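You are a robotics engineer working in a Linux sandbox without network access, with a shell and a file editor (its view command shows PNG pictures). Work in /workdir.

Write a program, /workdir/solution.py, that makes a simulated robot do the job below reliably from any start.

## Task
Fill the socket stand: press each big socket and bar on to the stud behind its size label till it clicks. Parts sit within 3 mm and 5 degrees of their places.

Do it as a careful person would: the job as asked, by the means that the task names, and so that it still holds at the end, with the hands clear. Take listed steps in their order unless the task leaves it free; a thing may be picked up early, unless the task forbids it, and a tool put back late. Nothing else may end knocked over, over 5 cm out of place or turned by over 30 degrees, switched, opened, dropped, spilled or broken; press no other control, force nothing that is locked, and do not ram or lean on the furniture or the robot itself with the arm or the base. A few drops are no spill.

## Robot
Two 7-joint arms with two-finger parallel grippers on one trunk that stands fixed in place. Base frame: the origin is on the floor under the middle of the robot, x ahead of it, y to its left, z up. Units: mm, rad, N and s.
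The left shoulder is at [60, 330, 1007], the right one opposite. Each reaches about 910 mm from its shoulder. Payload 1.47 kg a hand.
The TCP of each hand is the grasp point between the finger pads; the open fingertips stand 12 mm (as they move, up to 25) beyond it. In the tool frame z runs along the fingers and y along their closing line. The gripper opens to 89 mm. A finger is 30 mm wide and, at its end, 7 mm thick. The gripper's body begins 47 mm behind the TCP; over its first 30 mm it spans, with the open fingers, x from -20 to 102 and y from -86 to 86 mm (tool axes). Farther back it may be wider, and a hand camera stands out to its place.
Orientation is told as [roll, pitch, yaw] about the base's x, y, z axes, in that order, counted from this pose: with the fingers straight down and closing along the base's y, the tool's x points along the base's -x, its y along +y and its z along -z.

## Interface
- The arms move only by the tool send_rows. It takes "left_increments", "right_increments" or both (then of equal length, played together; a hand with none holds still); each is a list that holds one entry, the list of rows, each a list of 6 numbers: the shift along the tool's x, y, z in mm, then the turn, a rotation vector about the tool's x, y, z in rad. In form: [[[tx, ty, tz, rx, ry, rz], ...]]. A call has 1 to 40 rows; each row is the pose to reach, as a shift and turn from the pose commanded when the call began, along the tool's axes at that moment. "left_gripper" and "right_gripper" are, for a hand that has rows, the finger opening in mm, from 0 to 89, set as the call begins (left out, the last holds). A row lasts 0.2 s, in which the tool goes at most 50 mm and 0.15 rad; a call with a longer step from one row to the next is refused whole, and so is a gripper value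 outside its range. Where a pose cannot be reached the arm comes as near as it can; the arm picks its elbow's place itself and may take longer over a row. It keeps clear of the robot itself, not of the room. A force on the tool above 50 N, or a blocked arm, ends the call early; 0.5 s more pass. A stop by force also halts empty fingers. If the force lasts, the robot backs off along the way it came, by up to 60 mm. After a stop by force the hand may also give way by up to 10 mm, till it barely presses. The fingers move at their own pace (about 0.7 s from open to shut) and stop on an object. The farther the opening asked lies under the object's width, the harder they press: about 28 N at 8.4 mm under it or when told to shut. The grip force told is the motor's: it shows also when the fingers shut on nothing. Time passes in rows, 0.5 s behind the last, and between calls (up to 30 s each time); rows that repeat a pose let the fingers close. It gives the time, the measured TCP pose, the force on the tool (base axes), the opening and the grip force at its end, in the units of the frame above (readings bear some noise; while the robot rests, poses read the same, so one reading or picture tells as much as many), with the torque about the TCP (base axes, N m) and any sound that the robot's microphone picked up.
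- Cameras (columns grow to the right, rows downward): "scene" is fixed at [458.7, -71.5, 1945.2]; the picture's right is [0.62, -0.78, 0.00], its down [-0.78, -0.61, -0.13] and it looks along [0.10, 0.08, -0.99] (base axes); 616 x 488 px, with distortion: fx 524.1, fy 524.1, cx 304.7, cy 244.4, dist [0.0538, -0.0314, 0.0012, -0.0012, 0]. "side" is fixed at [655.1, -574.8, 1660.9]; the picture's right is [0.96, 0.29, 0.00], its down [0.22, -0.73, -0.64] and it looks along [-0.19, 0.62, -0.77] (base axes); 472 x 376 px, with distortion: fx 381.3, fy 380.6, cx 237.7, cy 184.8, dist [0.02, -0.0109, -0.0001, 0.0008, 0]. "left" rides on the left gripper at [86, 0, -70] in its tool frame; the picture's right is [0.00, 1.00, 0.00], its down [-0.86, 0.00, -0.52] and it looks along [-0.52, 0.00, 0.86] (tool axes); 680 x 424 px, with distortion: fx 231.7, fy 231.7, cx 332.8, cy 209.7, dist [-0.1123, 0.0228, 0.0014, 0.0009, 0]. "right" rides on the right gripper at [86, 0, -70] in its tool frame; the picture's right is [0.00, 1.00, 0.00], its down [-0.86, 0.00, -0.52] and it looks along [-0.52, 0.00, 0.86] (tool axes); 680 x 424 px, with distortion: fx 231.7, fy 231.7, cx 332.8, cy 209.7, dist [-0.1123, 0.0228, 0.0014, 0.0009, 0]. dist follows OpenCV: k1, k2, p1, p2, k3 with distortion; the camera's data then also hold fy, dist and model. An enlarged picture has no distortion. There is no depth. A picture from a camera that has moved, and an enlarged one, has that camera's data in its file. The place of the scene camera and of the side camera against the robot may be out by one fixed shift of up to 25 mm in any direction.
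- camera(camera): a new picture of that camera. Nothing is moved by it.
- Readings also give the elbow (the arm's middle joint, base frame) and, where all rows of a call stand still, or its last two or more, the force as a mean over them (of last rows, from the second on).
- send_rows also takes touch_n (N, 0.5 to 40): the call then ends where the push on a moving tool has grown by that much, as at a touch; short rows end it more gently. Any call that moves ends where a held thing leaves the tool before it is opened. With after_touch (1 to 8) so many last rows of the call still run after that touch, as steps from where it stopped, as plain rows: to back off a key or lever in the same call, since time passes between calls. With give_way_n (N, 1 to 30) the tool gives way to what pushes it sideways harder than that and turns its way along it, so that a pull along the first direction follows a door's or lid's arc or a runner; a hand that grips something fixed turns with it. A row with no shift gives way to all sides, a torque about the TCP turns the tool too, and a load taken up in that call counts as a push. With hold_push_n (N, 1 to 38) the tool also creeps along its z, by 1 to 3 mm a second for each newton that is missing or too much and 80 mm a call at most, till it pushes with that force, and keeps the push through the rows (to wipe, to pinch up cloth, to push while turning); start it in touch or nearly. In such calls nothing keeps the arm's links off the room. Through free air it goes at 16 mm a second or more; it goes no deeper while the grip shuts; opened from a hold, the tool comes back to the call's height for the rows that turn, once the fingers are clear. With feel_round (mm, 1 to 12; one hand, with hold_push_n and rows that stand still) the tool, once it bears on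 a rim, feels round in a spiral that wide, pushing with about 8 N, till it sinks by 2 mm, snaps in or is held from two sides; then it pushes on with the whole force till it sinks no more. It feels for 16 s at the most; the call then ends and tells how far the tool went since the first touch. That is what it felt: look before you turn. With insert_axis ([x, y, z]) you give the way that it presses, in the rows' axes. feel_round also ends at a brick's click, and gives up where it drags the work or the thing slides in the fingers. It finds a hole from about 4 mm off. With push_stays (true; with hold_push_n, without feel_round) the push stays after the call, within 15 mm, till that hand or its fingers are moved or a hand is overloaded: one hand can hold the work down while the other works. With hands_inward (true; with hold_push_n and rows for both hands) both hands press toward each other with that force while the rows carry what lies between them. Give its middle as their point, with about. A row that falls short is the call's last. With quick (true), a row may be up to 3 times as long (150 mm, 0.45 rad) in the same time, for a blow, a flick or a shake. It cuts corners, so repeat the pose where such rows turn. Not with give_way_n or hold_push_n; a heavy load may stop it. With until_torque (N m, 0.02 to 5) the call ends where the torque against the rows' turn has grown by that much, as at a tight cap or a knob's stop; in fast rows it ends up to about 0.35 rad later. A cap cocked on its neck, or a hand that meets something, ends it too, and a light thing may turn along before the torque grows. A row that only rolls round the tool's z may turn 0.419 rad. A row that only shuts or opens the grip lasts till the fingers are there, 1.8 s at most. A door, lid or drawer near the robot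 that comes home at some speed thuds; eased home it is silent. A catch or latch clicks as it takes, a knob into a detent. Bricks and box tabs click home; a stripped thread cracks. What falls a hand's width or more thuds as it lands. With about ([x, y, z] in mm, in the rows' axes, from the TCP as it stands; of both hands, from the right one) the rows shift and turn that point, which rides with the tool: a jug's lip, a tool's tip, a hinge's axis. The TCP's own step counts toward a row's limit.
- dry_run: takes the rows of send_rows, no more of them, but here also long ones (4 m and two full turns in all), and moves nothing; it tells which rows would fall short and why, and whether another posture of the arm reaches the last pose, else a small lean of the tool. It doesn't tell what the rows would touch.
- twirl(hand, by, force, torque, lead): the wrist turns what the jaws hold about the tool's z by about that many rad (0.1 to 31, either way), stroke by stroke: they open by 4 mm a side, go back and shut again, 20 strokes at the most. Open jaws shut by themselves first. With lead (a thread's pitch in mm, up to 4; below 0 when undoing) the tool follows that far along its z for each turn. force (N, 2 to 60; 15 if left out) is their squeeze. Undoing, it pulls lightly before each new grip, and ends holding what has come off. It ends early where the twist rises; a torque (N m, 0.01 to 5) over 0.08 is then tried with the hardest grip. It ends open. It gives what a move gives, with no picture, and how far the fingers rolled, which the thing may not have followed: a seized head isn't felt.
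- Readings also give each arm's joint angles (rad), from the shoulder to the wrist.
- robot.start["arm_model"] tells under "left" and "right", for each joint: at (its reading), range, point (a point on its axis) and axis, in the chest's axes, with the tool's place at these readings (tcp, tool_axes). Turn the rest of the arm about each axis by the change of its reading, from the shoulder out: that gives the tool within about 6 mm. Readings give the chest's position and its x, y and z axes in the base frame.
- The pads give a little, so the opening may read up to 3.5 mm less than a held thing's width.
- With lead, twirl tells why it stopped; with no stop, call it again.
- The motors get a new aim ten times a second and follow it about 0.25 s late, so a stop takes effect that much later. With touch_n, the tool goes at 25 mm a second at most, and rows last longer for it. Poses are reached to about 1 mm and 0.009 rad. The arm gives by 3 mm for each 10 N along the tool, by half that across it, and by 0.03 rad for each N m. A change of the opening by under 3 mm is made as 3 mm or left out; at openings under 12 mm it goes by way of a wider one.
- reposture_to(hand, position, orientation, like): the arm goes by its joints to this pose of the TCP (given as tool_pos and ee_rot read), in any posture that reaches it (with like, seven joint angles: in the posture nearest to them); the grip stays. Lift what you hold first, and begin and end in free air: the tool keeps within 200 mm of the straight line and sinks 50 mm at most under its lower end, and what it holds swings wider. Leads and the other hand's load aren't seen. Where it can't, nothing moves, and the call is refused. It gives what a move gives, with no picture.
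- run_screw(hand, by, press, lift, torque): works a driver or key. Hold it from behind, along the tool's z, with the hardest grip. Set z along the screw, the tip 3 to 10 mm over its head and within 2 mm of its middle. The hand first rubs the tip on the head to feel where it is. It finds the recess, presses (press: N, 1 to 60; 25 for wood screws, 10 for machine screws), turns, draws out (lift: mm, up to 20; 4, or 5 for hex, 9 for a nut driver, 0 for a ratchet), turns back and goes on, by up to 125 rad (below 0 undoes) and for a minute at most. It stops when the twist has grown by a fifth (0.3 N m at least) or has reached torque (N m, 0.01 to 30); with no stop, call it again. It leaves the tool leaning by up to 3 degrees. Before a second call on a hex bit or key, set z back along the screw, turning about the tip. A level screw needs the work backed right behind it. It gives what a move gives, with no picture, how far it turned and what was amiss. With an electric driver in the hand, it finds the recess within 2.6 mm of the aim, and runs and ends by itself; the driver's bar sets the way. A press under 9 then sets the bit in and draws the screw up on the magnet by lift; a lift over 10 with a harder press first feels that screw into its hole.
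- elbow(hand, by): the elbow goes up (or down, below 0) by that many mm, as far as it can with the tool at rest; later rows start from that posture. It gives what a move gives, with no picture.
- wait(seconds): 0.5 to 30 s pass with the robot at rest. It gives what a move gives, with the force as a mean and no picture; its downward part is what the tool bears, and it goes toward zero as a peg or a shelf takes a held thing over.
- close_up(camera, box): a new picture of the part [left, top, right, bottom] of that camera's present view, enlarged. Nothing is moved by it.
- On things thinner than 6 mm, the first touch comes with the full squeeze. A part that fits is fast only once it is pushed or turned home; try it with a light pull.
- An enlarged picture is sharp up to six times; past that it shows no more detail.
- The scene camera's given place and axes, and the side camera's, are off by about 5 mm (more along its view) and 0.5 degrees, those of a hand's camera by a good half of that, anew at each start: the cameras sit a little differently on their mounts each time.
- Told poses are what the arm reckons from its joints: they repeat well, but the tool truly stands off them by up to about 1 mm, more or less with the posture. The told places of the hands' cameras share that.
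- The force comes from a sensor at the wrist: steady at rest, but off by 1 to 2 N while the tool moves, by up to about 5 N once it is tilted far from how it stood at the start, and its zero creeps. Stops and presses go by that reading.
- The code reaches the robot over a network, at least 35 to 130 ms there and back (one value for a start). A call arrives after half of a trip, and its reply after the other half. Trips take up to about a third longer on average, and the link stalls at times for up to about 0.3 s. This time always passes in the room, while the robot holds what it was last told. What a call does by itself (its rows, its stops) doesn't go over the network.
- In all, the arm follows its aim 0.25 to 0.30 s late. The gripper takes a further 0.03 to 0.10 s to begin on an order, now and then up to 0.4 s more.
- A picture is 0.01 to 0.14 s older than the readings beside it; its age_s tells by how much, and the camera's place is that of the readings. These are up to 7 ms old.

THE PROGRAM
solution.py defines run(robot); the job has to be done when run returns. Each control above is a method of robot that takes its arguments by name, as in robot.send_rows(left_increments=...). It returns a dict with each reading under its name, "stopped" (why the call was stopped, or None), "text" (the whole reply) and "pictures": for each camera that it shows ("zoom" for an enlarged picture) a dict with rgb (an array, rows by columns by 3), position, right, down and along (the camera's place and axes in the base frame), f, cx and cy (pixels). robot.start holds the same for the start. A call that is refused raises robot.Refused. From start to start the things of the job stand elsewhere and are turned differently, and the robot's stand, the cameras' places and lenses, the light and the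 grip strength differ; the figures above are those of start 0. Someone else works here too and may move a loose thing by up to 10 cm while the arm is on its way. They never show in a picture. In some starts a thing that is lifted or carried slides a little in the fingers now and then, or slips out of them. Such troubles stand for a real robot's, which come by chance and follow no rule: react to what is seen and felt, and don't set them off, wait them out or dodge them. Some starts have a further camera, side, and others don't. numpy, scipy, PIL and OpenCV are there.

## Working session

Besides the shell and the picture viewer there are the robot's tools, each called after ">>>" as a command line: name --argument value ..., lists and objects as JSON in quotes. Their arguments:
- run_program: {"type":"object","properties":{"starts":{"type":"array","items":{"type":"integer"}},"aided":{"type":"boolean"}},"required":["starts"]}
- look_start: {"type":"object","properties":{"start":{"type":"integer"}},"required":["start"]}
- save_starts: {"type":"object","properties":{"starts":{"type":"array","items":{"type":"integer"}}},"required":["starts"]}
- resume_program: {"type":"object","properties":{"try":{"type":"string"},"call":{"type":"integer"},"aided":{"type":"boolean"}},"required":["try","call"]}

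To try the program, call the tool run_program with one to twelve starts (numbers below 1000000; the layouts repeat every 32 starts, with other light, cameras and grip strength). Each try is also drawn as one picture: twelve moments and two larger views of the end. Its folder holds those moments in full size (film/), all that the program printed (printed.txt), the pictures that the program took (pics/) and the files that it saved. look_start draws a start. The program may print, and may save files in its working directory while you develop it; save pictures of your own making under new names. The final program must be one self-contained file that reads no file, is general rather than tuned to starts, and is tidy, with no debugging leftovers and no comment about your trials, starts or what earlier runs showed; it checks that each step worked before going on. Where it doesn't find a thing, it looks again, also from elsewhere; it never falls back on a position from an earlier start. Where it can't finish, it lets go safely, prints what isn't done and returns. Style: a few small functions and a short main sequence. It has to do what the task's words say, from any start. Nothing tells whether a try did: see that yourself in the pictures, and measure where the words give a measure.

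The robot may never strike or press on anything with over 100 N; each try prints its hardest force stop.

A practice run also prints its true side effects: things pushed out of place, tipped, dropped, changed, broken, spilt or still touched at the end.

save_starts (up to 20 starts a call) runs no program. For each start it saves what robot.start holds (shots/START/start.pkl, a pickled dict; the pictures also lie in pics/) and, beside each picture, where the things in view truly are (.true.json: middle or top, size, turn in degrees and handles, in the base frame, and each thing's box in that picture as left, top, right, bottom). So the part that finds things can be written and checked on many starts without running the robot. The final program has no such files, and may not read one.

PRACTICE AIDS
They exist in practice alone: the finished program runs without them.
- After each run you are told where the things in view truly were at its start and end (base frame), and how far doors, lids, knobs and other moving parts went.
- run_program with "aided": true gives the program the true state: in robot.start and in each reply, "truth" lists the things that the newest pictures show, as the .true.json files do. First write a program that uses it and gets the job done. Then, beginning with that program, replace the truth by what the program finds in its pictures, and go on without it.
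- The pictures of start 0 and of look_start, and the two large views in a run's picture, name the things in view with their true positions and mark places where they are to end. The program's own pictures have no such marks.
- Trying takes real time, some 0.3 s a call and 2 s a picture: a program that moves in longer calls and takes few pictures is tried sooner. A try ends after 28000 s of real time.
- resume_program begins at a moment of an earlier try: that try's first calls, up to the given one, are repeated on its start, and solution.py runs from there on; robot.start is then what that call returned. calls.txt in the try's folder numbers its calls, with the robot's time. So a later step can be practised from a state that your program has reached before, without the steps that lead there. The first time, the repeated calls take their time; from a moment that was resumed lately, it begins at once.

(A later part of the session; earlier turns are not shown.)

```bash
cd /workdir && cat src/a_head.py src/b_see.py
```

```text
"""Fills the socket stand: finds each socket and bar, stands it up if it lies, and presses it on its stud.

Lengths are in mm and angles in degrees. A hand's pose is (x, y, z, yaw, pitch): yaw is the compass
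direction of its camera side, and a positive pitch points the fingers that way.
"""
import re
from dataclasses import dataclass, replace

import cv2
import numpy as np
from scipy.ndimage import maximum_filter1d
from scipy.optimize import least_squares
from scipy.spatial.transform import Rotation

UP = np.array([0., 0., 1.])

# The stand in its own frame: x along the rows, y from label to stud, z above the bench.
STAND_HALF = (186, 66)
LABEL_Z, SEAT_Z, STUD_Z = 12, 20, 33
ROWS = (-26.7, 41.3)
LABEL_TO_STUD = 24.8

WOOD = np.float32((165, 135, 100))     # the bench's colour, until a camera has measured it
# Colour of a size band, as shares of red, green and blue relative to the bench's colour.
COLOURS = dict(red=(.53, .22, .25), orange=(.51, .33, .16), yellow=(.44, .42, .14), green=(.2, .48, .32),
               teal=(.13, .39, .48), blue=(.15, .26, .59), purple=(.315, .185, .5), pink=(.36, .255, .385))


@dataclass(eq=False)
class Part:
    """A socket or bar. Its foot is the middle of its drive end, and its axis points away from that."""
    name: str
    colour: str
    length: float
    radius: float
    top_radius: float
    shoulder: float         # how far from the foot it keeps its full radius
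    stud: tuple
    foot: np.ndarray = None
    axis: np.ndarray = None
    yaw: float = 0.         # direction of a flat of its square drive
    seated: bool = False
    astray: bool = False    # fallen on to the stand or against something
    setbacks: int = 0
    waited: int = 0
    relays: int = 0

    def __post_init__(self):
        self.label = np.array([self.stud[0], self.stud[1] - LABEL_TO_STUD, LABEL_Z])
        self.label_half = 14 if self.length < 50 else 22
        self.is_bar = self.name.startswith('bar')
        self.rim = 6.5 if self.is_bar else self.top_radius
        self.droop = 3.5 / (self.length - self.shoulder) if self.is_bar else 0     # its slope when it lies
        self.doubted = []       # where a closer look did not find it
        self.fumbled = []       # grasps that did not get hold of it

    @property
    def upright(self):
        return self.axis[2] > .7

    @property
    def on_end(self):
        return abs(self.axis[2]) > .7

    def radius_at(self, s):
        return np.interp(s, [self.shoulder, self.shoulder + 5], [self.radius, self.top_radius])


class Setback(Exception):
    """A step did not go as planned."""


class Blocked(Exception):
    """A step cannot be planned as things stand."""


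def socket_set():
    short = [(10, 'red', 11, 7.5), (12, 'orange', 11, 8.8), (13, 'yellow', 11, 9.4), (14, 'green', 11, 10),
             (15, 'teal', 11, 10.8), (17, 'blue', 12, 12), (19, 'purple', 13, 13), (22, 'white', 15, 15)]
    tall = [('13 deep', 'yellow', 77, 11, 9.7, 34), ('17 deep', 'blue', 77, 12, 12, 77),
            ('19 deep', 'purple', 77, 13, 13, 77), ('21 deep', 'pink', 77, 14, 14, 77),
            ('24 deep', 'black', 77, 16, 16, 77), ('bar 75', 'black', 75, 11, 8.3, 25),
            ('bar 125', 'black', 125, 11, 8.3, 25)]
    return ([Part(str(size), colour, 38, radius, top, 22, (44 * k - 154, ROWS[0]))
             for k, (size, colour, radius, top) in enumerate(short)]
            + [Part(*row, (50 * k - 150, ROWS[1])) for k, row in enumerate(tall)])


def wrap(angle, period=360):
    return (angle + period / 2) % period - period / 2


def heading(yaw):
    yaw = np.radians(yaw)
    return np.stack([np.cos(yaw), np.sin(yaw), 0 * yaw], -1)


def azimuth(v):
    return np.degrees(np.arctan2(v[..., 1], v[..., 0]))


def unit(v):
    return v / (np.linalg.norm(v, axis=-1, keepdims=True) + 1e-9)


def lattice(*ranges):
    """All combinations of the given values, along the last axis."""
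    return np.stack(np.meshgrid(*ranges, indexing='ij'), -1).astype(float)


def placed(frame, points):
    """Points given in the frame (x, y, z, yaw), in base coordinates."""
    return np.asarray(points, float) @ np.array([heading(frame[3]), heading(frame[3] + 90), UP]) + frame[:3]


def outline(frame, half, middle=(0, 0)):
    """The corners of a rectangle that is given in the frame."""
    return placed(frame, np.array([[1, 1, 0], [1, -1, 0], [-1, -1, 0], [-1, 1, 0]]) * (*half, 0) + (*middle, 0))


# ---------------------------------------------------------------- seeing

def likeness(relative, kind, f):
    """Maps of how much each pixel looks like bench, metal or a band's colour, from 0 to 1."""
    light = relative.mean(2)
    shares = relative / (3 * light[..., None])
    if kind == 'bench':
        return {kind: np.minimum(2 - np.linalg.norm(shares - 1 / 3, axis=2) / .025, 5 * light - 2)}
    if kind == 'metal':
        return {kind: (shares[..., 2] - shares[..., 0]) / .16}
    if kind == 'black':
        return {kind: (.65 - light) / .35}
    if kind == 'white':     # told by its black digits
        size = round(f / 75) | 1
        paper = cv2.morphologyEx(light, cv2.MORPH_CLOSE, np.ones((size, size)))
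        plain = (paper > .5) & (np.abs(shares[..., 1] - .325) < .04) & (shares[..., 2] > .28)
        return {kind: 3 * cv2.GaussianBlur(np.maximum(.9 - light / paper, 0) * plain, None, size / 3.5)}
    greys = np.linspace((.333, .333, .333), (.257, .313, .43), 5)
    near = {name: 1 - np.linalg.norm(shares - np.float32(colour), axis=2) / float(np.linalg.norm(greys - colour, axis=1).min())
            for name, colour in COLOURS.items()}
    nearest = np.max(list(near.values()), 0)
    return {name: np.minimum(1.15 * like, 1) * np.where(like < nearest, .3, 1) for name, like in near.items()}


class View:
    """An undistorted picture, with its camera's place corrected by the mount (shift, rotation vector)."""

    def __init__(self, picture, mount=np.zeros(6), wood=WOOD):
        self.picture, self.rgb, self.maps = picture, picture['rgb'], {}
        self.corners = None     # where it shows the stand's corners
        pixels = np.float32(self.rgb[::4, ::4]).reshape(-1, 3) + 1
        bare = np.ptp(np.log(pixels / wood), axis=1) < .13
        self.wood = np.median(pixels[bare], 0) if bare.mean() > .03 else wood
        self.remount(mount)

    def remount(self, mount):
        axes = np.array([self.picture[name] for name in ('right', 'down', 'along')])
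        self.mount, self.eye = mount, self.picture['position'] + mount[:3] @ axes
        self.axes = Rotation.from_rotvec(mount[3:], degrees=True).as_matrix() @ axes
        return self

    def project(self, points):
        seen = (points - self.eye) @ self.axes.T
        return seen[..., :2] / np.maximum(seen[..., 2:], 1) * self.picture['f'] + (self.picture['cx'], self.picture['cy'])

    def frames(self, pixels, margin=0):
        (height, width), x, y = self.rgb.shape[:2], pixels[..., 0], pixels[..., 1]
        return (x > margin) & (y > margin) & (x < width - 1 - margin) & (y < height - 1 - margin)

    def shows(self, points):
        return self.frames(self.project(points), 5)

    def sample(self, image, points):
        """The image's values at a two-dimensional array of points; NaN outside the picture."""
        pixels = np.float32(self.project(points))
        values = np.float32(cv2.remap(image, pixels, None, cv2.INTER_LINEAR))
        values[~self.frames(pixels)] = np.nan
        return values

    def like(self, kind, points, blur=0):
        """How much the points look like that kind of thing."""
        if kind not in self.maps:
            for name, like in likeness((np.float32(self.rgb) + 1) / self.wood, kind, self.picture['f']).items():
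                self.maps[name] = np.uint8(255 * np.clip(like, 0, 1))
        return self.sample(cv2.GaussianBlur(self.maps[kind], None, blur) if blur else self.maps[kind], points) / 255

    def contrast(self, kind, inner, outer):
        return self.like(kind, inner) - self.like(kind, outer)


class Change(View):
    """The edges that a view of the stand shows and an earlier one did not, leaving out the known parts."""

    def __init__(self, view, earlier, known):
        super().__init__(view.picture, view.mount, view.wood)
        warp = cv2.getPerspectiveTransform(np.float32(earlier.corners), np.float32(view.corners))
        rgb = cv2.warpPerspective(earlier.rgb, warp, view.rgb.shape[1::-1], borderMode=cv2.BORDER_REPLICATE)
        self.pair = view, View(dict(view.picture, rgb=rgb), view.mount, earlier.wood)
        self.blind = np.zeros(rgb.shape[:2], np.float32)
        for part in known:
            ring = Rotation.align_vectors(part.axis, UP)[0].apply(heading(np.arange(0, 360, 20))) * (part.radius + 2)
            ends = part.foot + np.vstack([ring, ring + (part.length + 1) * part.axis])
            cv2.fillConvexPoly(self.blind, cv2.convexHull(np.int32(view.project(ends))), np.nan)
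        self.tones = [np.log(cv2.GaussianBlur(np.float32(one.rgb), None, .6) / one.wood + .12) for one in self.pair]
        now, before = (np.hypot(*np.gradient(tones, axis=(0, 1))).max(2) for tones in self.tones)
        self.busy = cv2.GaussianBlur(np.clip(10 * (now - cv2.dilate(before, np.ones((3, 3)))) - .15, 0, 1), None, 4)

    def like(self, kind, points, blur=0):
        """How thick the new edges lie round the points."""
        return self.sample(self.busy + self.blind, points)

    def contrast(self, kind, inner, outer):
        if kind == 'metal':
            now, before = (self.sample(tones, inner) - self.sample(tones, outer) for tones in self.tones)
            new = np.clip(4 * np.minimum(np.abs(now), np.abs(now - before)).max(-1) - .12, 0, 1)
        else:
            now, before = (view.contrast(kind, inner, outer) for view in self.pair)
            new = now - np.maximum(before, 0)
        return new + self.sample(self.blind, inner) + self.sample(self.blind, outer)


def edges(part, rise, width, count):
    """A part's visible edges as (likeness, points just inside, points just outside).

    Their x points towards the camera and their z along the part, which rises by that much of its length.
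    """
    def arc(radius, s, half):
        return heading(np.linspace(-half, half, count)) * radius + s * UP

    def flanks(start, end, grow):
        s = np.repeat(np.linspace(start, end, count // 2), 2)
        return np.c_[0 * s, (part.radius_at(s) + grow) * np.resize([1, -1], len(s)), s]

    def band(grow):
        along = grow * (1.5 if abs(rise) > .7 else 1)
        return np.vstack([arc(part.radius, 6 - along, 55), arc(part.radius, 20 + along, 55), flanks(9, 17, grow)])

    def ends(grow):
        return np.vstack([arc(part.radius, -grow, 40), arc(part.rim, part.length + grow, 40)])

    found = [(part.colour, band(-width), band(width))]
    if part.colour == 'white':
        found = [('white', arc(part.radius, 13, 45), arc(part.radius, 2, 45))]
    if abs(rise) > .7:
        radius, s = (part.rim, part.length) if rise > 0 else (part.radius, 0)
        return found + [('metal', *(arc(radius + grow, s, 180 - 180 / count) for grow in (-width, width)))]
    return found + [('metal', *(flanks(23, part.length - (15 if part.is_bar else 3), grow - .7) for grow in (-width, width))),
                    ('metal', ends(-1.3 * width), ends(1.3 * width))]


def match(views, part, feet, axes, width, count=8):
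    """How well the views show the part at each of the poses: the geometric mean of its edges' contrasts."""
    model = edges(part, axes[0, 2], width, count)
    total, weight = np.full((len(model), len(feet)), .02), np.full((len(model), len(feet)), .1)
    for view in views:
        seen = np.flatnonzero(view.shows(feet + 13 * axes))
        if not len(seen):
            continue
        foot, axis = feet[seen], axes[seen]
        side = np.cross(axis, unit(view.eye - foot))
        slant = np.clip(np.linalg.norm(side, axis=1) / .3 - .7, 0, 1)
        frames = np.stack([np.cross(unit(side), axis), unit(side), axis], 1)
        for k, (kind, inner, outer) in enumerate(model):
            contrast = view.contrast(kind, *(foot[:, None] + points @ frames for points in (inner, outer)))
            trust = np.isfinite(contrast).mean(1) * (1 if kind == 'metal' else slant ** 2)
            total[k, seen] += trust * np.nan_to_num(contrast).mean(1)
            weight[k, seen] += trust
    return np.maximum(total / weight, .01).prod(0) ** (1 / len(model))


def climb(score, start, spread, widths):
    """Maximises score(candidates, width) by random search in a shrinking range; gives (value, best)."""
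    random, best = np.random.default_rng(0), start
    for step, width in enumerate(widths):
        tries = best + random.normal(size=(40 * np.count_nonzero(spread), len(best))) * spread * .65 ** step
        tries[0] = best
        best = tries[np.argsort(-score(tries, width))[:3]].mean(0)
    return score(best[None], widths[-1])[0], best


def combine(places, *ranges):
    """Each of the places with each combination of the further values."""
    rest = lattice(*ranges).reshape(-1, len(ranges))
    return np.c_[np.repeat(places, len(rest), 0), np.tile(rest, (len(places), 1))]


def standing(part, places, bench, upright):
    """Spots of a part on its foot or its head. A spot is the middle of its band, and its axis' heading and slope."""
    return combine(places, [bench + (13 if upright else part.length - 13)], [0], [90 if upright else -90])


def lying(part, places, bench, headings=np.arange(0, 360, 15)):
    return combine(places, [bench + part.radius + (part.shoulder - 13) * part.droop], headings, [-np.degrees(part.droop)])


def sightings(views, part, spots, widths, most):
    """The best few separate poses of a part near the spots, as (score, part, foot, axis)."""
    def poses(tries):
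        slopes = np.radians(tries[:, 4:])
        axes = heading(tries[:, 3]) * np.cos(slopes) + UP * np.sin(slopes)
        return tries[:, :3] - 13 * axes, axes

    def score(tries, width):
        return match(views, part, *poses(tries), width, 8 if len(tries) > 200 else 16)

    found = []
    values = np.array([value for first in range(0, len(spots), 9000) for value in score(spots[first:first + 9000], 2.5)])
    while len(found) < most and values.max(initial=0) > .1:
        start = spots[values.argmax()]
        values[np.linalg.norm(spots[:, :2] - start[:2], axis=1) < 15] = 0
        value, best = climb(score, start, (np.ptp(spots, axis=0) > 0) * (2, 2, 2, 6, 6), widths)
        (foot,), (axis,) = poses(best[None])
        found.append((value, part, foot, axis))
    return found


def overhead(views, kind, points, blur=0):
    """A map of a likeness at the points, averaged over the views that show them."""
    layers = np.array([view.like(kind, points, blur) for view in views])
    return np.nansum(layers, 0) / np.maximum(np.isfinite(layers).sum(0), 1)


def core(part, foot, axis):
    return foot + np.linspace(6, part.length - 6, 12)[:, None] * axis


def overlap(a, b):
    """Whether two (part, foot, axis) would fill the same space."""
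    return np.linalg.norm(core(*a)[:, None] - core(*b), axis=2).min() < 16


def read_digits(view, part, foot, axis):
    """The direction of a flat of an upright part's square, from the digits printed over each, and how sure it is."""
    angles = azimuth(view.eye - foot) + np.arange(-60, 61)
    tilt = Rotation.from_rotvec(np.cross(UP, axis))
    points = foot + tilt.apply(heading(angles)) * part.radius + np.linspace(7, 19, 25)[:, None, None] * axis
    band = np.nan_to_num(np.log(view.sample(view.rgb, points).mean(2) + 1))
    ink = np.abs(band - cv2.blur((band[:1] + band[-1:]) / 2, (21, 1))).max(0)
    ink = np.minimum(ink, np.percentile(ink, 75))
    tries = lattice(np.arange(0, 90, .5), np.arange(16, 36, 2)).reshape(-1, 2)
    blocks = np.clip((tries[:, 1:] - np.abs(wrap(angles - tries[:, :1], 90))) / 3 + .5, 0, 1)
    fit = unit(blocks - blocks.mean(1, keepdims=True)) @ unit(ink - ink.mean())
    return tries[fit.argmax(), 0] + .5, fit.max()


def slide(before, after, part):
    """How far an upright part, seen first where it was taken, has sunk in the fingers, and how sure that is."""
    def pattern(view, points):
        image = cv2.GaussianBlur(np.log(np.nan_to_num(view.sample(view.rgb, points)) + 30), None, 1)
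        strength = np.hypot(*np.gradient(image, axis=(0, 1))).max(2).ravel() ** .5
        return unit(strength - strength.mean())

    patch = lattice(np.arange(-part.rim - 1, part.rim + 12, .4), np.arange(-.7 * part.rim, .7 * part.rim, .4), [part.length])
    patch = placed([*part.foot, azimuth(before.eye - part.foot)], patch[:, :, 0])
    carried = (patch - before.eye) @ before.axes.T @ after.axes + after.eye
    depths = np.arange(-8, 25, .5)
    fit = np.array([pattern(after, carried - depth * UP) for depth in depths]) @ pattern(before, patch)
    return depths[fit.argmax()], fit.max()


def bench_colour(views, stand):
    """The bench's colour in these views, taken from round the stand."""
    patch = lattice(np.arange(-260, 261, 8), np.arange(-80, 111, 8), [0])[:, :, 0]
    outside = (np.abs(patch[..., :2]) > np.array(STAND_HALF) + 12).any(-1)
    return np.nanmedian(np.vstack([view.sample(view.rgb, placed(stand, patch))[outside] for view in views]), 0)


def rough_stand(view, parts, near, reach, yaws):
    """The stand's frame to a few mm, by matching a drawing of it within reach of a point."""
    drawing = np.full((124, 44, 3), (1.3, 1.5, 1.8), np.float32)
    x, y = np.moveaxis(lattice(np.arange(-184.5, 186, 3), np.arange(-64.5, 66, 3)), 2, 0)
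    for part in parts:
        paint = {'black': .7, 'white': 1.5}.get(part.colour) or 3.3 * np.array(COLOURS[part.colour])
        drawing[(abs(x - part.label[0]) < part.label_half) & (abs(y - part.label[1]) < 9)] = paint
        drawing[(abs(x - part.stud[0]) < 12) & (abs(y - part.stud[1]) < 12)] = .35
    drawing[(abs(x) > 183) | (abs(y) > 63)] = (.7, .35, .7)
    area = lattice(*(np.arange(1.5 - half - reach, half + reach, 3) for half in STAND_HALF), [LABEL_Z])[:, :, 0]
    found = []
    for yaw in yaws:
        seen = np.nan_to_num(view.sample(view.rgb, placed([*near[:3], yaw], area)) / view.wood, nan=1)
        fit = cv2.matchTemplate(seen, drawing, cv2.TM_CCOEFF_NORMED)
        shift = 3 * np.array(np.unravel_index(fit.argmax(), fit.shape)) - reach
        found.append((fit.max(), np.r_[placed([*near[:3], yaw], [*shift, 0]), yaw]))
    return max(found, key=lambda f: f[0])


def find_labels(view, parts, stand, reach=6):
    """Pairs of a label's middle in the stand's frame and the pixel where the view shows it, found by its edges."""
    ink, pairs = np.float32(view.rgb.min(2)), []
    shifts = lattice(*[np.arange(-reach, reach + .1, .25)] * 2, [0]).reshape(-1, 1, 3)
    for part in parts:
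        half = part.label_half
        sides = np.array([[(x, y, 0) for y in np.linspace(-6, 4, 8)] for x in (-half, half)]
                         + [[(x, -9, 0) for x in np.linspace(3 - half, half - 3, 8)]]) + part.label
        outward = np.array([[(-.7, 0, 0)], [(.7, 0, 0)], [(0, -.7, 0)]])
        if part.colour in ('white', 'pink') or not view.shows(placed(stand, sides)).all():
            continue
        paper, paint = (view.sample(ink, placed(stand, shifts + (sides + way * outward).reshape(-1, 3))) for way in (1, -1))
        steps = np.nan_to_num((paper - paint) / (paper + paint + 22)).clip(1e-3).reshape(-1, 3, 8)
        fit = np.exp(np.log(steps).mean((1, 2)))
        best = shifts[fit.argmax(), 0]
        peak = (fit > .85 * fit.max()) & (np.abs(shifts[:, 0] - best).max(1) < 1)
        inside = placed(stand, sides - 1.6 * outward + best)
        colours = {name: np.nan_to_num(view.like(name, inside)).mean() for name in [*COLOURS, 'black']}
        if fit.max() > .07 and np.abs(best).max() < reach and max(colours, key=colours.get) == part.colour:
            pairs.append((part.label, view.project(placed(stand, part.label + shifts[peak, 0].mean(0)))))
    return pairs


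def label_errors(view, pairs, stand):
    """By how many mm each label is seen off the place that this frame of the stand gives it."""
    points = placed(stand, [label for label, _ in pairs])
    scale = np.linalg.norm(points - view.eye, axis=1, keepdims=True) / view.picture['f']
    return ((view.project(points) - [pixel for _, pixel in pairs]) * scale).ravel()
```

```bash
cd /workdir && cat src/c_arm.py
```

```text
# ---------------------------------------------------------------- the arm

REACH = 643         # from the shoulder to the wrist
NATURAL = [0, 0, 0, 1.6, 0, 1.6, 0]
CAMERA_AT = np.array([86., 0., -70.])
CAMERA_AXES = np.array([[0, 1, 0], [-.8554, 0, -.518], [-.518, 0, .8554]])


def tool_axes(poses):
    """The tool's x, y and z as the columns of a matrix, for each pose."""
    poses = np.asarray(poses, float)
    angles = np.stack([-poses[..., 4], poses[..., 3]], -1)
    return Rotation.from_euler('yz', angles, degrees=True).as_matrix() * (1, -1, -1)


def raised(poses, by):
    return poses + np.array([0, 0, by, 0, 0])


def steps(corners, stride, turn):
    """Poses from corner to corner, at most that far apart."""
    poses = [corners[0]]
    for goal in corners[1:]:
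        way = goal - poses[-1]
        count = int(max(np.linalg.norm(way[:3]) / stride, np.hypot(*way[3:]) / turn)) + 1
        poses.extend(np.linspace(poses[-1], goal, count + 1)[1:])
    return np.array(poses)


def eye_poses(eyes, yaws, pitch):
    """The hand's poses that put its camera at the given places."""
    poses = np.c_[eyes, yaws, np.full(len(eyes), pitch, float)]
    poses[:, :3] -= tool_axes(poses) @ CAMERA_AT
    return poses


class Arm:
    def __init__(self, robot, side):
        self.robot, self.side, self.reading = robot, side, robot.start
        sign = 1 if side == 'left' else -1
        self.shoulder = np.array([60., 330 * sign, 1007])
        self.rest = np.array([360., 480 * sign, 1180, 0, 0])
        self.lens = robot.start['pictures'][side]
        self.mount = np.zeros(6)    # the camera's error, found by calibration
        self.wood = WOOD
        self.stand = None           # the stand's frame as this arm sees it
        self.gap, self.clicked = 89, False
        tcp = np.array(self.reading[side + '_tool_pos'])
        self.pose = np.r_[tcp, self.bearing(tcp) + sign * np.degrees(self.joints()[6]), 0]
        self.settle()

    def bearing(self, points):
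        return azimuth(points[..., :2] - self.shoulder[:2])

    def unwound(self, poses):
        """The same poses, each with the yaw that lies within the wrist's range."""
        poses = np.array(poses, float)
        bearing = self.bearing(poses)
        poses[..., 3] = bearing + wrap(poses[..., 3] - bearing)
        return poses

    def wrist(self, poses):
        """Where the forearm ends: 247 mm behind the TCP and 76 mm to the shoulder's side."""
        along = tool_axes(poses)[..., 2]
        flange = poses[..., :3] - 247 * along
        back = self.shoulder - flange
        return flange + 76 * unit(back - (back * along).sum(-1, keepdims=True) * along)

    def forearm_roll(self, poses):
        """How far the forearm must roll to point the hand, with the elbow straight up."""
        wrist = self.wrist(poses) - self.shoulder
        span, out = np.linalg.norm(wrist, axis=-1), heading(azimuth(wrist))
        slope = np.arcsin(wrist[..., 2] / span) - np.arccos(np.minimum((span ** 2 + 34700) / (702 * span), 1)) - .22
        along = tool_axes(poses)[..., 2]
        under = (along * out).sum(-1) * np.sin(slope) - along[..., 2] * np.cos(slope)
        return np.degrees(np.arctan2(np.abs(np.cross(out, along)[..., 2]), under))

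    def strain(self, poses):
        """How awkward each pose is for the arm; infinite beyond its reach."""
        span = np.linalg.norm(self.wrist(poses) - self.shoulder, axis=-1)
        twist = np.abs(poses[..., 3] - self.bearing(poses))
        cost = ((twist / 110) ** 2 + (np.maximum(self.forearm_roll(poses) - 70, 0) / 25) ** 2
                + (np.maximum(span - 590, 0) / 35) ** 2 + (np.maximum(330 - span, 0) / 50) ** 2)
        return np.where((span < REACH) & (twist < 150), cost, np.inf)

    def joints(self):
        return self.reading[self.side + '_joint angles']

    def cramped(self):
        """Whether the joints have wandered from their natural posture."""
        return abs(self.joints()[2]) > 1 or abs(self.joints()[4]) > 2 or self.joints()[5] < 0

    def lift_elbow(self):
        """Brings the elbow back up where it has swung aside."""
        for limit in (.45, .6, .75):
            if abs(self.joints()[2]) > limit:
                self.reading = self.call('elbow', hand=self.side, by=150)
                self.settle()

    def eased(self, poses):
        """The same poses, drawn towards the shoulder as far as is needed to reach them."""
        wrist = self.wrist(poses) - self.shoulder
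        excess = np.hypot(wrist[:, 0], wrist[:, 1]) - np.sqrt(np.maximum(REACH ** 2 - wrist[:, 2] ** 2, 0))
        return poses - np.c_[np.maximum(excess, 0)[:, None] * unit(wrist[:, :2]), np.zeros((len(poses), 3))]

    def measured_axes(self):
        return Rotation.from_euler('xyz', self.reading[self.side + '_ee_rot']).as_matrix() * (-1, 1, -1)

    def measured(self):
        axes = self.measured_axes()
        yaw = self.pose[3] + wrap(azimuth(axes[:, 1]) + 90 - self.pose[3])
        return np.r_[self.reading[self.side + '_tool_pos'], yaw, np.degrees(np.arctan2(axes[2, 0], -axes[2, 2]))]

    def settle(self):
        """Counts the next rows from where the hand is, as the robot does after a stop."""
        self.pose, self.axes = self.measured(), self.measured_axes()

    def force(self):
        return np.array(self.reading[self.side + '_contact_force'])

    def opening(self):
        return self.reading[self.side + '_finger_gap']

    def call(self, name, **arguments):
        reply = getattr(self.robot, name)(**arguments)
        self.clicked |= bool(re.search('snap|click', str(reply.get('heard'))))
        return reply

    def rows(self, poses):
        turns = Rotation.from_matrix(self.axes.T @ tool_axes(poses)).as_rotvec()
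        return {self.side + '_increments': [np.c_[(poses[:, :3] - self.pose[:3]) @ self.axes, turns].tolist()]}

    def reaches(self, goals):
        poses = steps(np.vstack([self.pose, goals]), 400, 80)[1:]
        return 'every row is in reach' in self.call('dry_run', **self.rows(poses))['text']

    def move(self, goals, stride=38, gap=None, **options):
        """Goes straight through the poses, stride mm a row; gives the reason if it was stopped on the way."""
        if gap is not None:
            self.gap = options[self.side + '_gripper'] = float(np.clip(gap, 0, 89))
        poses = self.eased(steps(np.vstack([self.pose, goals]), stride, 7.5)[1:])
        for first in range(0, len(poses), 20):
            rows = np.pad(poses[first:first + 20], ((0, 2), (0, 0)), 'edge')
            self.reading = self.call('send_rows', **self.rows(rows), **options)
            self.pose, self.axes = rows[-1], tool_axes(rows[-1])
            short = np.linalg.norm(self.measured()[:3] - self.pose[:3]) > 5 + np.linalg.norm(self.force())
            stopped = self.reading['stopped'] or ('out of reach' if short else None)
            if stopped:
                self.settle()
                return stopped
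            if stride > 10 and len(poses) > 3:
                self.lift_elbow()
        return None

    def go(self, goals, **options):
        stopped = self.move(goals, **options)
        if stopped:
            raise Setback(f'the {self.side} arm was stopped: {stopped}')

    def rise(self, height):
        if self.pose[2] < height:
            self.go(raised(self.pose, height - self.pose[2]))

    def park(self, height):
        self.move(raised(self.pose, max(height - self.pose[2], 0)))
        if self.move(self.rest) or self.cramped():
            self.reading = self.call('reposture_to', hand=self.side, position=self.rest[:3].tolist(),
                                     orientation=[0, 0, np.pi], like=NATURAL)
            self.pose = self.rest
            self.settle()

    def holding(self):
        return self.gap == 0 and self.opening() > 6

    def set_gap(self, gap):
        return self.move(self.pose, gap=gap)

    def look(self, point, zoom):
        """An enlarged picture round a point."""
        pose, lens = self.measured(), self.lens
        ray = CAMERA_AXES @ ((point - pose[:3]) @ tool_axes(pose) - CAMERA_AT)
        matrix = np.array([[lens['f'], 0, lens['cx']], [0, lens['f'], lens['cy']], [0, 0, 1]])
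        pixel = cv2.projectPoints(ray[None], np.zeros(3), np.zeros(3), matrix, np.array(lens['dist'], float))[0].ravel()
        size = np.array(lens['rgb'].shape[1::-1])
        half = size / 2 / zoom
        pixel = np.clip(pixel, half, size - half)
        box = np.r_[pixel - half, pixel + half].round().astype(int).tolist()
        return View(self.call('close_up', camera=self.side, box=box)['pictures']['zoom'], self.mount, self.wood)


@dataclass
class Grip:
    """How a part sits in a hand that is at yaw 0 and at this pitch."""
    foot: np.ndarray    # from the TCP
    axis: np.ndarray
    turn: float         # the part's yaw less the hand's
    pitch: float

    @classmethod
    def of(cls, part, pose):
        back = Rotation.from_euler('z', -pose[3], degrees=True)
        return cls(back.apply(part.foot - pose[:3]), back.apply(part.axis), part.yaw - pose[3], pose[4])

    def levelled(self, upright):
        """The same grip, told at the pitch that makes the part stand upright or lie flat."""
        lean = np.degrees(np.arctan2(self.axis[0], self.axis[2]))
        by = lean if upright else wrap(self.pitch + lean + 75, 180) + 15 - self.pitch if abs(self.axis[1]) < .7 else 0
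        turn = Rotation.from_euler('y', -by, degrees=True)
        return Grip(turn.apply(self.foot), turn.apply(self.axis), self.turn, self.pitch + by)

    def width(self, part):
        return part.length if abs(self.axis[1]) > .7 else 2 * part.radius

    def poses(self, feet, yaws):
        """The hand's poses that bring the part's foot to the given places."""
        yaws = np.asarray(yaws, float)
        offsets = self.foot[0] * heading(yaws) + self.foot[1] * heading(yaws + 90) + self.foot[2] * UP
        return np.c_[feet - offsets, yaws, np.full(len(yaws), self.pitch)]

    def points(self, part):
        """Points on the hand and the part, in the tool's axes."""
        ring = np.array([[0, 0, 0], [1, 0, 0], [-1, 0, 0], [0, 1, 0], [0, -1, 0], [0, 0, -1]]) * part.radius
        line = self.foot + np.linspace(0, part.length, 6)[:, None] * self.axis
        points = (line[:, None] + ring[:5 if self.axis[2] > .7 else 6]).reshape(-1, 3)
        return np.vstack([hand_points(self.width(part)), points @ tool_axes([0, 0, 0, 0, self.pitch])])


# ---------------------------------------------------------------- keeping clear

def fingertip(gap):
    """How far the fingers reach beyond the TCP."""
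    return 25 - ((gap - 16) / 20) ** 2


def hand_points(gap):
    """Points on the fingers, their links, the gripper's body and the camera, in the tool's axes."""
    inner = gap / 2
    tip = fingertip(gap - 12)
    link = np.linspace((inner + 15, tip - 47), (59 + gap / 3, -48), 5)
    finger = np.vstack([lattice([-15, -7, 0, 7, 15], [inner, inner + 7], tip - np.array([0, 15, 30, 42])).reshape(-1, 3),
                        lattice([-9, 0, 9], [inner + 15], [tip - 11, tip - 29]).reshape(-1, 3),
                        *(np.c_[np.full(5, x), link] for x in (-8, 8))])
    body = [lattice([-20, 0, 20], np.linspace(-55, 55, 8), [-47]), lattice([-30, 30], np.linspace(-55, 55, 8), [-80, -115]),
            lattice(np.linspace(40, 102, 5), [-16, 0, 16], [-66]), lattice([118], [-16, 0, 16], [-88])]
    return np.vstack([finger, finger * (1, -1, 1), *(points.reshape(-1, 3) for points in body)])


CORNER = np.array([200, -800])      # of all maps of the bench, which have 1 mm a cell
MAP_SIZE = (800, 1600)


def look_up(chart, points):
    cells = np.clip((points[..., :2] - CORNER).round().astype(int), 0, np.array(MAP_SIZE) - 1)
    return chart[cells[..., 0], cells[..., 1]]


def disc(radius):
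    return cv2.getStructuringElement(cv2.MORPH_ELLIPSE, (2 * radius + 1,) * 2)


def distances(mask):
    """How far each cell of a map is from the nearest one outside the mask."""
    return cv2.distanceTransform(np.uint8(mask), cv2.DIST_L2, 3)


class Terrain:
    """Heights of all that is on the bench, grown by several margins."""
    MARGINS = (1, 3, 5, 8, 12)
    COSTS = np.array([np.inf, 12, 4, 1.5, .5, 0])

    def __init__(self, heights, room, bench):
        self.heights, self.room, self.bench = heights, room, bench
        self.layers = [np.where(layer > 0, layer + margin, 0) for margin in self.MARGINS
                       for layer in [cv2.dilate(heights, disc(margin))]]
        self.wide = cv2.dilate(heights, np.ones((101, 101)))
        self.ceiling = np.maximum(self.layers[3], np.where(room < 20, 25, 13))

    def overlaps(self, arm, poses, points, layer):
        """By how much the hand or the wrist would have to rise at each pose to clear a layer."""
        axes = tool_axes(poses)
        hand = poses[:, None, :3] + points @ axes.transpose(0, 2, 1)
        wrist = arm.wrist(poses)
        links = np.stack([poses[:, :3] - 150 * axes[..., 2], poses[:, :3] - 220 * axes[..., 2], wrist,
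                          *(wrist + out * unit(arm.shoulder + 200 * UP - wrist) for out in (80, 160))], 1)
        return [self.bench + np.maximum((look_up(chart, hand) - hand[..., 2]).max(1),
                                        (look_up(self.wide, links) + 55 - links[..., 2]).max(1)) for chart in layer]

    def crowding(self, arm, poses, points):
        """How close things are to the hand at each pose, as a cost; infinite where it would touch."""
        return self.COSTS[(np.array(self.overlaps(arm, poses, points, self.layers)) < -.5).sum(0)]

    def levels(self, arm, poses, points):
        """How high the TCP has to be at each pose to pass well over what is below."""
        return poses[:, 2] + self.overlaps(arm, poses, points, [self.ceiling])[0] + 15

    def low_route(self, arm, start, goal, points):
        """Poses that carry a part low over open bench, where a fall would do little harm, and rise where they must."""
        def corners(vias):
            ways = np.tile([start, (start + goal) / 2, goal, goal], (len(vias), 1, 1))
            ways[:, 1:3, :2] = vias.reshape(-1, 2, 2)
            return ways

        def score(vias, _):
            ways = corners(vias)
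            poses = np.linspace(ways[:, :-1], ways[:, 1:], 16)
            levels = self.levels(arm, poses.reshape(-1, 5), points).reshape(poses.shape[:3])
            harm = (1 + look_up(self.layers[-1], poses) / 4 + (np.maximum(80 - look_up(self.room, poses), 0) / 22) ** 2
                    + maximum_filter1d(levels - levels.min(1, keepdims=True), 5, axis=0) / 4)
            strain = np.minimum(arm.strain(raised(poses[::5], 40).reshape(-1, 5)), 100).reshape(4, -1, 3).max((0, 2))
            return -(harm.mean(0) * np.linalg.norm(np.diff(ways[..., :2], axis=1), axis=2)).sum(1) - 30 * strain

        _, vias = climb(score, np.linspace(start[:2], goal[:2], 4)[1:3].ravel(), np.full(4, 120), range(8))
        way = steps(corners(vias[None])[0], 19, 7)
        way[:, 2] = maximum_filter1d(np.r_[self.levels(arm, way[:-1], points), goal[2]], 5)
        return np.vstack([way, goal])

    def hides(self, eyes, point):
        """Whether something stands between the point and each of the eyes."""
        rays = point + np.linspace(0, 1, 100)[:, None, None] * (eyes - point)
        return (look_up(self.layers[1], rays) + self.bench > rays[..., 2]).any(0)
```

```bash
cd /workdir && sed -n 1,330p src/d_job.py
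```

```text
# ---------------------------------------------------------------- knowing where things are

CLEAR = 190         # this far over the bench, an empty hand passes over everything


class Cell:
    """The two arms and what is known of the bench, the stand and the parts."""

    def __init__(self, robot):
        self.robot, self.parts = robot, socket_set()
        self.arms = [Arm(robot, 'left'), Arm(robot, 'right')]
        self.bench = 900.       # a first guess; measured at the stand
        self.clutter = self.room = None     # maps of other things' heights, and of the flat room round each place
        self.first_views = self.ground = None   # the first pictures, and where they showed nothing but bench and parts
        self.random = np.random.default_rng(0)

    def waiting(self):
        return [part for part in self.parts if not part.seated]

    def missing(self):
        return [part for part in self.waiting() if part.foot is None]

    def stud(self, arm, part):
        return placed(arm.stand, [*part.stud, SEAT_Z])

    def terrain(self, arm, without=None):
        """All that stands in the way, but for one part. The longer that has waited, the less margin other things get."""
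        heights = cv2.erode(self.clutter, disc(4 * without.waited if without else 0))
        for height, corners in [(LABEL_Z, outline(arm.stand, STAND_HALF)),
                                *((SEAT_Z, outline(arm.stand, (175, 13), (0, row))) for row in ROWS)]:
            cv2.fillConvexPoly(heights, np.int32(corners[:, :2] - CORNER)[:, ::-1].copy(), height)
        columns = [(self.stud(arm, part), 8, STUD_Z) for part in self.parts if part is not without or part.astray]
        columns += [(self.stud(arm, part), part.radius, SEAT_Z + part.length) for part in self.parts if part.seated]
        for part in self.waiting():
            if part.foot is not None and part is not without:
                columns += [(point, part.radius, point[2] - self.bench + (6 if part.on_end else part.radius))
                            for point in core(part, part.foot, part.axis)]
        for point, radius, height in sorted(columns, key=lambda column: column[2]):
            cv2.circle(heights, np.int32((point[:2] - CORNER).round())[::-1].tolist(), round(radius), round(height), -1)
        return Terrain(heights, self.room, self.bench)

    def travel(self, arm, goal, gap):
        """Takes an empty hand to a pose, over all that stands in the way."""
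        points = np.vstack([hand_points(gap), hand_points(arm.opening())])
        level = self.terrain(arm).levels(arm, np.linspace(arm.pose, goal, 80), points).max()
        arm.rise(level)
        arm.go([raised(goal, max(level - goal[2], 0)), goal], gap=gap)

    def make_room(self, arm=None):
        """Parks every other arm, and this one too if it is cramped."""
        for other in self.arms:
            if other.cramped() or other is not arm and np.abs(other.pose - other.rest).max() > 5:
                other.park(self.bench + CLEAR)


def calibrate(cell, arm, near):
    """Finds the stand and the error of the hand's camera together, from the labels seen from four sides."""
    cell.make_room(arm)
    bearing, views, frames = arm.bearing(near) + cell.random.uniform(-6, 6), [], []
    for turn, pitch, back in ((-90, 0, 170), (0, 25, 40), (0, 45, 170), (90, 0, 170)):
        arm.go(np.r_[near[:3] - back * heading(bearing) + 175 * UP, bearing + turn, pitch], gap=89)
        views.append(arm.look(near[:3] - 30 * heading(bearing), 1.6))
        _, near = rough_stand(views[-1], cell.parts, near, 45, near[3] + np.arange(-6, 7))
        frames.append(near)
    arm.wood = bench_colour(views, near)
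    views = [View(view.picture, arm.mount, arm.wood) for view in views]
    pairs = [find_labels(view, cell.parts, frame) for view, frame in zip(views, frames)]
    if min(map(len, pairs)) < 3:
        raise Setback("the stand's labels are not seen")

    def errors(x):
        return np.concatenate([x[:3] / 10, x[3:6]] + [label_errors(view.remount(x[:6]), found, x[6:])
                                                     for view, found in zip(views, pairs)])

    fit = least_squares(errors, np.r_[arm.mount, near], loss='soft_l1', f_scale=.3)
    if np.percentile(np.abs(fit.fun), 85) > 1:
        raise Setback('the views of the stand do not agree')
    arm.mount, arm.stand = fit.x[:6], fit.x[6:]


def find_stand(cell):
    """Finds the stand from above, or failing that with a hand's camera, and then exactly with each hand."""
    cell.make_room()
    middle = np.array([580, 0, cell.bench])
    for arm in [None, *cell.arms]:
        if arm is None:
            view = View(cell.robot.camera(camera='scene')['pictures']['scene'])
        else:
            cell.make_room(arm)
            arm.go(eye_poses([middle + (-60, arm.shoulder[1] / 3, 420)], [0], 35), gap=89)
            view = arm.look(middle, 1)
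        fit, near = rough_stand(view, cell.parts, middle, 300, range(0, 360, 4))
        if fit > .4:
            break
    else:
        raise Setback('the stand is not seen')
    for arm in cell.arms:
        calibrate(cell, arm, near)
    cell.bench = np.mean([arm.stand[2] for arm in cell.arms])


def sight_stand(cell, arm, views, reach):
    """The stand's frame as these views put it, within reach of where it was."""
    _, near = max((rough_stand(view, cell.parts, arm.stand, reach, arm.stand[3] + np.arange(-reach, reach + 1, 9) / 3)
                   for view in views), key=lambda found: found[0])
    if np.linalg.norm(outline(near, STAND_HALF) - outline(arm.stand, STAND_HALF), axis=1).min() < 5:
        near = arm.stand
    seen = [(view, pairs) for view in views for pairs in [find_labels(view, cell.parts, near, 5)] if pairs]

    def errors(x):
        return np.concatenate([(x - near) * (.1, .1, 9, 1), *(label_errors(view, pairs, x) for view, pairs in seen)])

    return least_squares(errors, near, loss='soft_l1', f_scale=.3).x


def sweep(cell, arm, shift):
    """Pictures of an arm's half of the bench, each place from several sides."""
    cell.make_room(arm)
    arm.rise(cell.bench + CLEAR)
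    views = []
    for x, pitch, across in ((450, 16, (1, 3, 5)), (700, 28, (5, 3, 1)), (580, 20, (1, 3, 5))):
        for y in across:
            pose = eye_poses([(x + shift[0], y * 90 * np.sign(arm.shoulder[1]) + shift[1], cell.bench + 340)], [0], pitch)[0]
            arm.go(pose, gap=89)
            views.append(arm.look(pose[:3] + tool_axes(pose) @ (38, 0, 227), 1.7))
    return views


def bench_grid(cell):
    return lattice(*(corner + np.arange(1.5, size, 4) for corner, size in zip(CORNER, MAP_SIZE)), [cell.bench])[:, :, 0]


def on_stand(cell, points):
    stand = cell.arms[0].stand
    return (np.abs((points - stand[:3]) @ heading(stand[3] + np.array([0, 90])).T) < np.array(STAND_HALF) + 6).all(-1)


def likely_places(views, kind, grid, allowed, most):
    """Where, on a level grid, the views agree on a small patch of that kind."""
    like = cv2.blur(overhead(views, kind, grid, 1.5), (3, 3))
    like = cv2.morphologyEx(like, cv2.MORPH_TOPHAT, np.ones((11, 11))) * allowed
    return grid[like > max(.06, np.sort(like, None)[-most])]


def assign(cell, found, astray):
    """Gives each missing part the best of its sightings that does not run into another part."""
    found = [(score * (.75 if astray or axis[2] < .7 else 1), part, foot, axis) for score, part, foot, axis in found]
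    for score, part, foot, axis in sorted(found, key=lambda f: -f[0] * (.7 if f[1].colour == 'white' else 1)):
        doubted = any(np.linalg.norm(foot - place) < 15 for place in part.doubted)
        taken = [(other, other.foot, other.axis) for other in cell.parts if other.foot is not None]
        if score > .2 and part.foot is None and not doubted and not any(overlap((part, foot, axis), other) for other in taken):
            part.foot, part.axis, part.astray = foot, axis, astray


def find_on_bench(cell, views):
    grid, found = bench_grid(cell), []
    allowed = ~on_stand(cell, grid) & (cv2.blur(overhead(views, 'bench', grid), (19, 19)) > .3)
    if cell.ground is not None:
        allowed &= cell.ground
    tops = {length: likely_places(views, 'metal', grid + length * UP, allowed, 2500)[:, :2]
            for length in {part.length for part in cell.missing()}}
    for part in cell.missing():
        bands = likely_places(views, part.colour, grid + 1.7 * part.radius * UP, allowed, 2500)[:, :2]
        for spots in (*(standing(part, tops[part.length], cell.bench, up) for up in (True, False)), lying(part, bands, cell.bench)):
            found += sightings(views, part, spots, (2, 2, 1.5, 1.5, 1.5), 3)
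    assign(cell, found, False)


def find_astray(cell, views):
    """Looks on and against the stand, by what is new there, for parts that have fallen in any way."""
    stand, known = cell.arms[0].stand, [part for part in cell.parts if part.foot is not None]
    grid = placed(stand, lattice(np.arange(-250, 251, 4), np.arange(-130, 131, 4), [0])[:, :, 0])
    changes = [Change(view, first, known) for view, first in zip(views, cell.first_views) if view.shows(grid[15:-15, 15:-15]).any()]

    def busiest(heights, above):
        places = np.vstack([grid + height * UP for height in heights])
        busy = overhead(changes, 'new', places + above * UP)
        return places.reshape(-1, 3)[np.argsort(busy, None)[-1200:]]

    found, bands = [], busiest(range(12, 56, 6), 8)
    for part in cell.missing():
        upright = busiest(13 + np.array([LABEL_Z, SEAT_Z, 26, STUD_Z, SEAT_Z + 38]), part.length - 13)
        for spots in (combine(upright, [0], [90]), combine(bands, range(0, 360, 15), (-15, 0, 15, 40))):
            found += sightings(changes, part, spots, (2, 2, 1.5, 1.5, 1.2, 1.2), 4)
    assign(cell, found, True)


def map_bench(cell, views):
    """Maps the other things on the bench, and how much flat room there is round each place."""
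    grid = bench_grid(cell)
    known = on_stand(cell, grid)
    for part in cell.parts:
        if part.foot is not None:
            known |= np.linalg.norm(grid[..., None, :2] - core(part, part.foot, part.axis)[:, :2], axis=-1).min(-1) < 30
    bare = overhead(views, 'bench', grid)
    hull = cv2.convexHull(cv2.findNonZero(cv2.erode(np.uint8(bare > .8), disc(4))))
    top = cv2.dilate(cv2.fillConvexPoly(np.zeros(bare.shape, np.uint8), hull, 1), disc(3))
    things = cv2.erode(top & ~known & (overhead(views, 'bench', grid + 15 * UP) < .3), disc(4))
    cell.clutter = 60 * cv2.dilate(things, disc(8)).repeat(4, 0).repeat(4, 1)
    if cell.ground is None and not cell.missing():
        cell.ground = cv2.erode(cv2.morphologyEx(np.uint8(known | (bare > .45)), cv2.MORPH_CLOSE, disc(4)), disc(2)) > 0
    cell.room = 4 * np.minimum(distances(top) - 4, distances(known | (bare > .45)) + 2).repeat(4, 0).repeat(4, 1)


def survey(cell):
    """Finds the stand anew, and every part that is not yet on its stud; looks again from elsewhere for any it misses."""
    views = []
    for arm in cell.arms[::-1]:
        views += sweep(cell, arm, (0, 0))
        if cell.first_views:
            arm.stand = sight_stand(cell, arm, views[-9:], 108)
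        for view in views[-9:]:
            view.corners = view.project(outline(arm.stand, STAND_HALF) + LABEL_Z * UP)
    cell.first_views = cell.first_views or list(views)
    for part in cell.parts:
        part.foot, part.axis = cell.stud(cell.arms[0], part) if part.seated else None, UP
    find_on_bench(cell, views)
    if cell.missing():
        find_astray(cell, views)
    if cell.missing():
        for part in cell.missing():
            part.doubted.clear()
        views += [view for arm in cell.arms for view in sweep(cell, arm, cell.random.uniform(-70, 50, 2))]
        find_on_bench(cell, views)
    map_bench(cell, views)


def around(part, like, bench, reach, step):
    """Spots of a part that rests near the place of another, and in the same way."""
    places = lattice(*[np.arange(-reach, reach + 1, step)] * 2).reshape(-1, 2) + (like.foot + 13 * like.axis)[:2]
    if like.on_end:
        return standing(part, places, bench, like.upright)
    return lying(part, places, bench, azimuth(like.axis) + np.arange(-2, 3) * reach)


def inspect(cell, part):
    """Takes a close look at a part: is it there, is it that part, and how is its square turned?"""
    arm = min(cell.arms, key=lambda arm: np.linalg.norm(arm.shoulder - part.foot))
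    cell.make_room(arm)
    turns = np.arange(0, 360, 20)
    eyes = part.foot + (160 if part.on_end else 60) * heading(turns) + 285 * UP
    poses = eye_poses(eyes, arm.bearing(eyes), 30 - 15 * np.cos(np.radians(turns - arm.bearing(eyes))))
    costs = arm.strain(poses) + np.linalg.norm(poses[:, :3] - arm.pose[:3], axis=1) / 300
    terrain = cell.terrain(arm, part)
    costs += sum(5 * terrain.hides(eyes, part.foot + 8 * UP + part.radius * heading(turns + side)) for side in (-50, 0, 50))
    part.doubted.append(part.foot)
    for pose in poses[np.argsort(costs)[[0, 3, 6]]]:
        cell.travel(arm, pose, 89)
        view = arm.look(part.foot + part.axis * part.length / 2, 3.2 if part.length > 100 else 4)
        found = [seen for other in cell.waiting()
                 for seen in sightings([view], other, around(other, part, cell.bench, 12, 3), (2, 1.5, 1, .8, .7, .7), 1)]
        score, other, foot, axis = max(found, key=lambda f: f[0] * (1.2 if f[1] is part else 1), default=(0,) * 4)
        if score < .25:
            continue
        yaw, sure = read_digits(view, other, foot, axis) if part.upright else (0, 1)
        if sure > .7:
            part.doubted.pop()
            part.foot, part.axis, part.astray = other.foot, other.axis, other.astray
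            other.foot, other.axis, other.astray, other.yaw = foot, axis, False, yaw
            return other
    raise Setback(f'{part.name} is not where it was')


# ---------------------------------------------------------------- planning

LET_GO_BY = 6
HOVER = 45
HANGS = (6.5, 10.5)     # this far above home, a part has found its stud but is turned against it
# Where a part is tried on its stud: shifted along and across the pads, and turned.
PROBES = [(0, 0, 0), (2.5, 0, 0), (-2.5, 0, 0), (0, 2.5, 0), (0, -2.5, 0), (0, 0, 6), (0, 0, -6), (5, 0, 0), (-5, 0, 0)]


def spare(part):
    """How much wider than a part the fingers stand on their way down to it; less once it has proved hard to take."""
    return max(12 - 2 * max(part.setbacks - 1, 0), 7)


def upright_grasps(part):
    """Grasps of an upright part, with its rim level with the TCP."""
    place = part.foot + (part.length + 1 - 12 * part.is_bar) * part.axis
    return combine([place], np.arange(0, 360, 5), (0, 10, 20, 30, -10, -20))


def lying_grasp(part, bench, turn, pitch, shift=0, depth=16):
    """The grasp of a lying part, turned so far from its heading, with the fingertips that far below its axis."""
    tip, slant = fingertip(part.length if turn % 180 else 2 * part.radius), np.radians(pitch)
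    yaw = azimuth(part.axis) + turn
    held = part.foot + part.length / (2 if turn % 180 else 2.2) * part.axis + shift * heading(yaw)
    held[2] += shift * heading(yaw) @ part.axis * part.axis[2]
    height = max(bench + 2.5, held[2] - depth) + tip * np.cos(slant) + 15 * abs(np.sin(slant))
    return np.r_[(held - (height - held[2]) * np.tan(slant) * heading(yaw))[:2], height, yaw, pitch]


def righting_grasps(part, bench):
    """The two grasps from which a quarter turn of pitch stands a lying part on its foot."""
    grasps = np.array([lying_grasp(part, bench, turn, pitch) for turn, pitch in ((0, -30), (180, 60))])
    grasps[:, :2] = (part.foot + max(29, part.length / 2 + 7) * part.axis)[:2]
    return grasps


def rate(arm, terrain, poses, points):
    """The cost of each pose for coming down on it from above."""
    costs = np.maximum(arm.strain(poses), arm.strain(raised(poses, HOVER)))
    fine = np.isfinite(costs)
    if fine.any():
        costs[fine] += terrain.crowding(arm, poses[fine], points)
    return costs


def stud_poses(arm, stand, part, grip):
    """The four poses that hold the part home on its stud."""
    return arm.unwound(grip.poses(placed(stand, [*part.stud, SEAT_Z]), stand[3] - grip.turn + np.arange(0, 360, 90)))


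def bench_pose(cell, arm, terrain, part, grip):
    """The best pose for setting a held part down where its next step is easy, or None."""
    spots = lattice(np.arange(300, 800, 20), np.arange(-600, 601, 20), [cell.bench]).reshape(-1, 3)
    room = look_up(np.minimum(distances(terrain.heights == 0), cell.room), spots)
    flat = grip.axis[2] < .7

    def stretch(taker, points, easy=630):
        return np.maximum(np.linalg.norm(points - taker.shoulder, axis=-1) - easy, 0) ** 2 / 3000

    costs = stretch(arm, spots, 540) if flat else stretch(arm, spots, 670 + 2 * grip.pitch) + np.min(
        [stretch(taker, spots) + stretch(taker, cell.stud(taker, part)) for taker in cell.arms], 0)
    costs += np.maximum(70 - room, 0) / 8 + np.linalg.norm(spots - part.foot, axis=1) / 150
    costs[room < part.length / 2 * flat + 25] = np.inf
    best = np.argsort(costs)[np.r_[:80, 80:400:6]]
    yaws = np.tile(np.arange(0, 360, 20), len(best))
```

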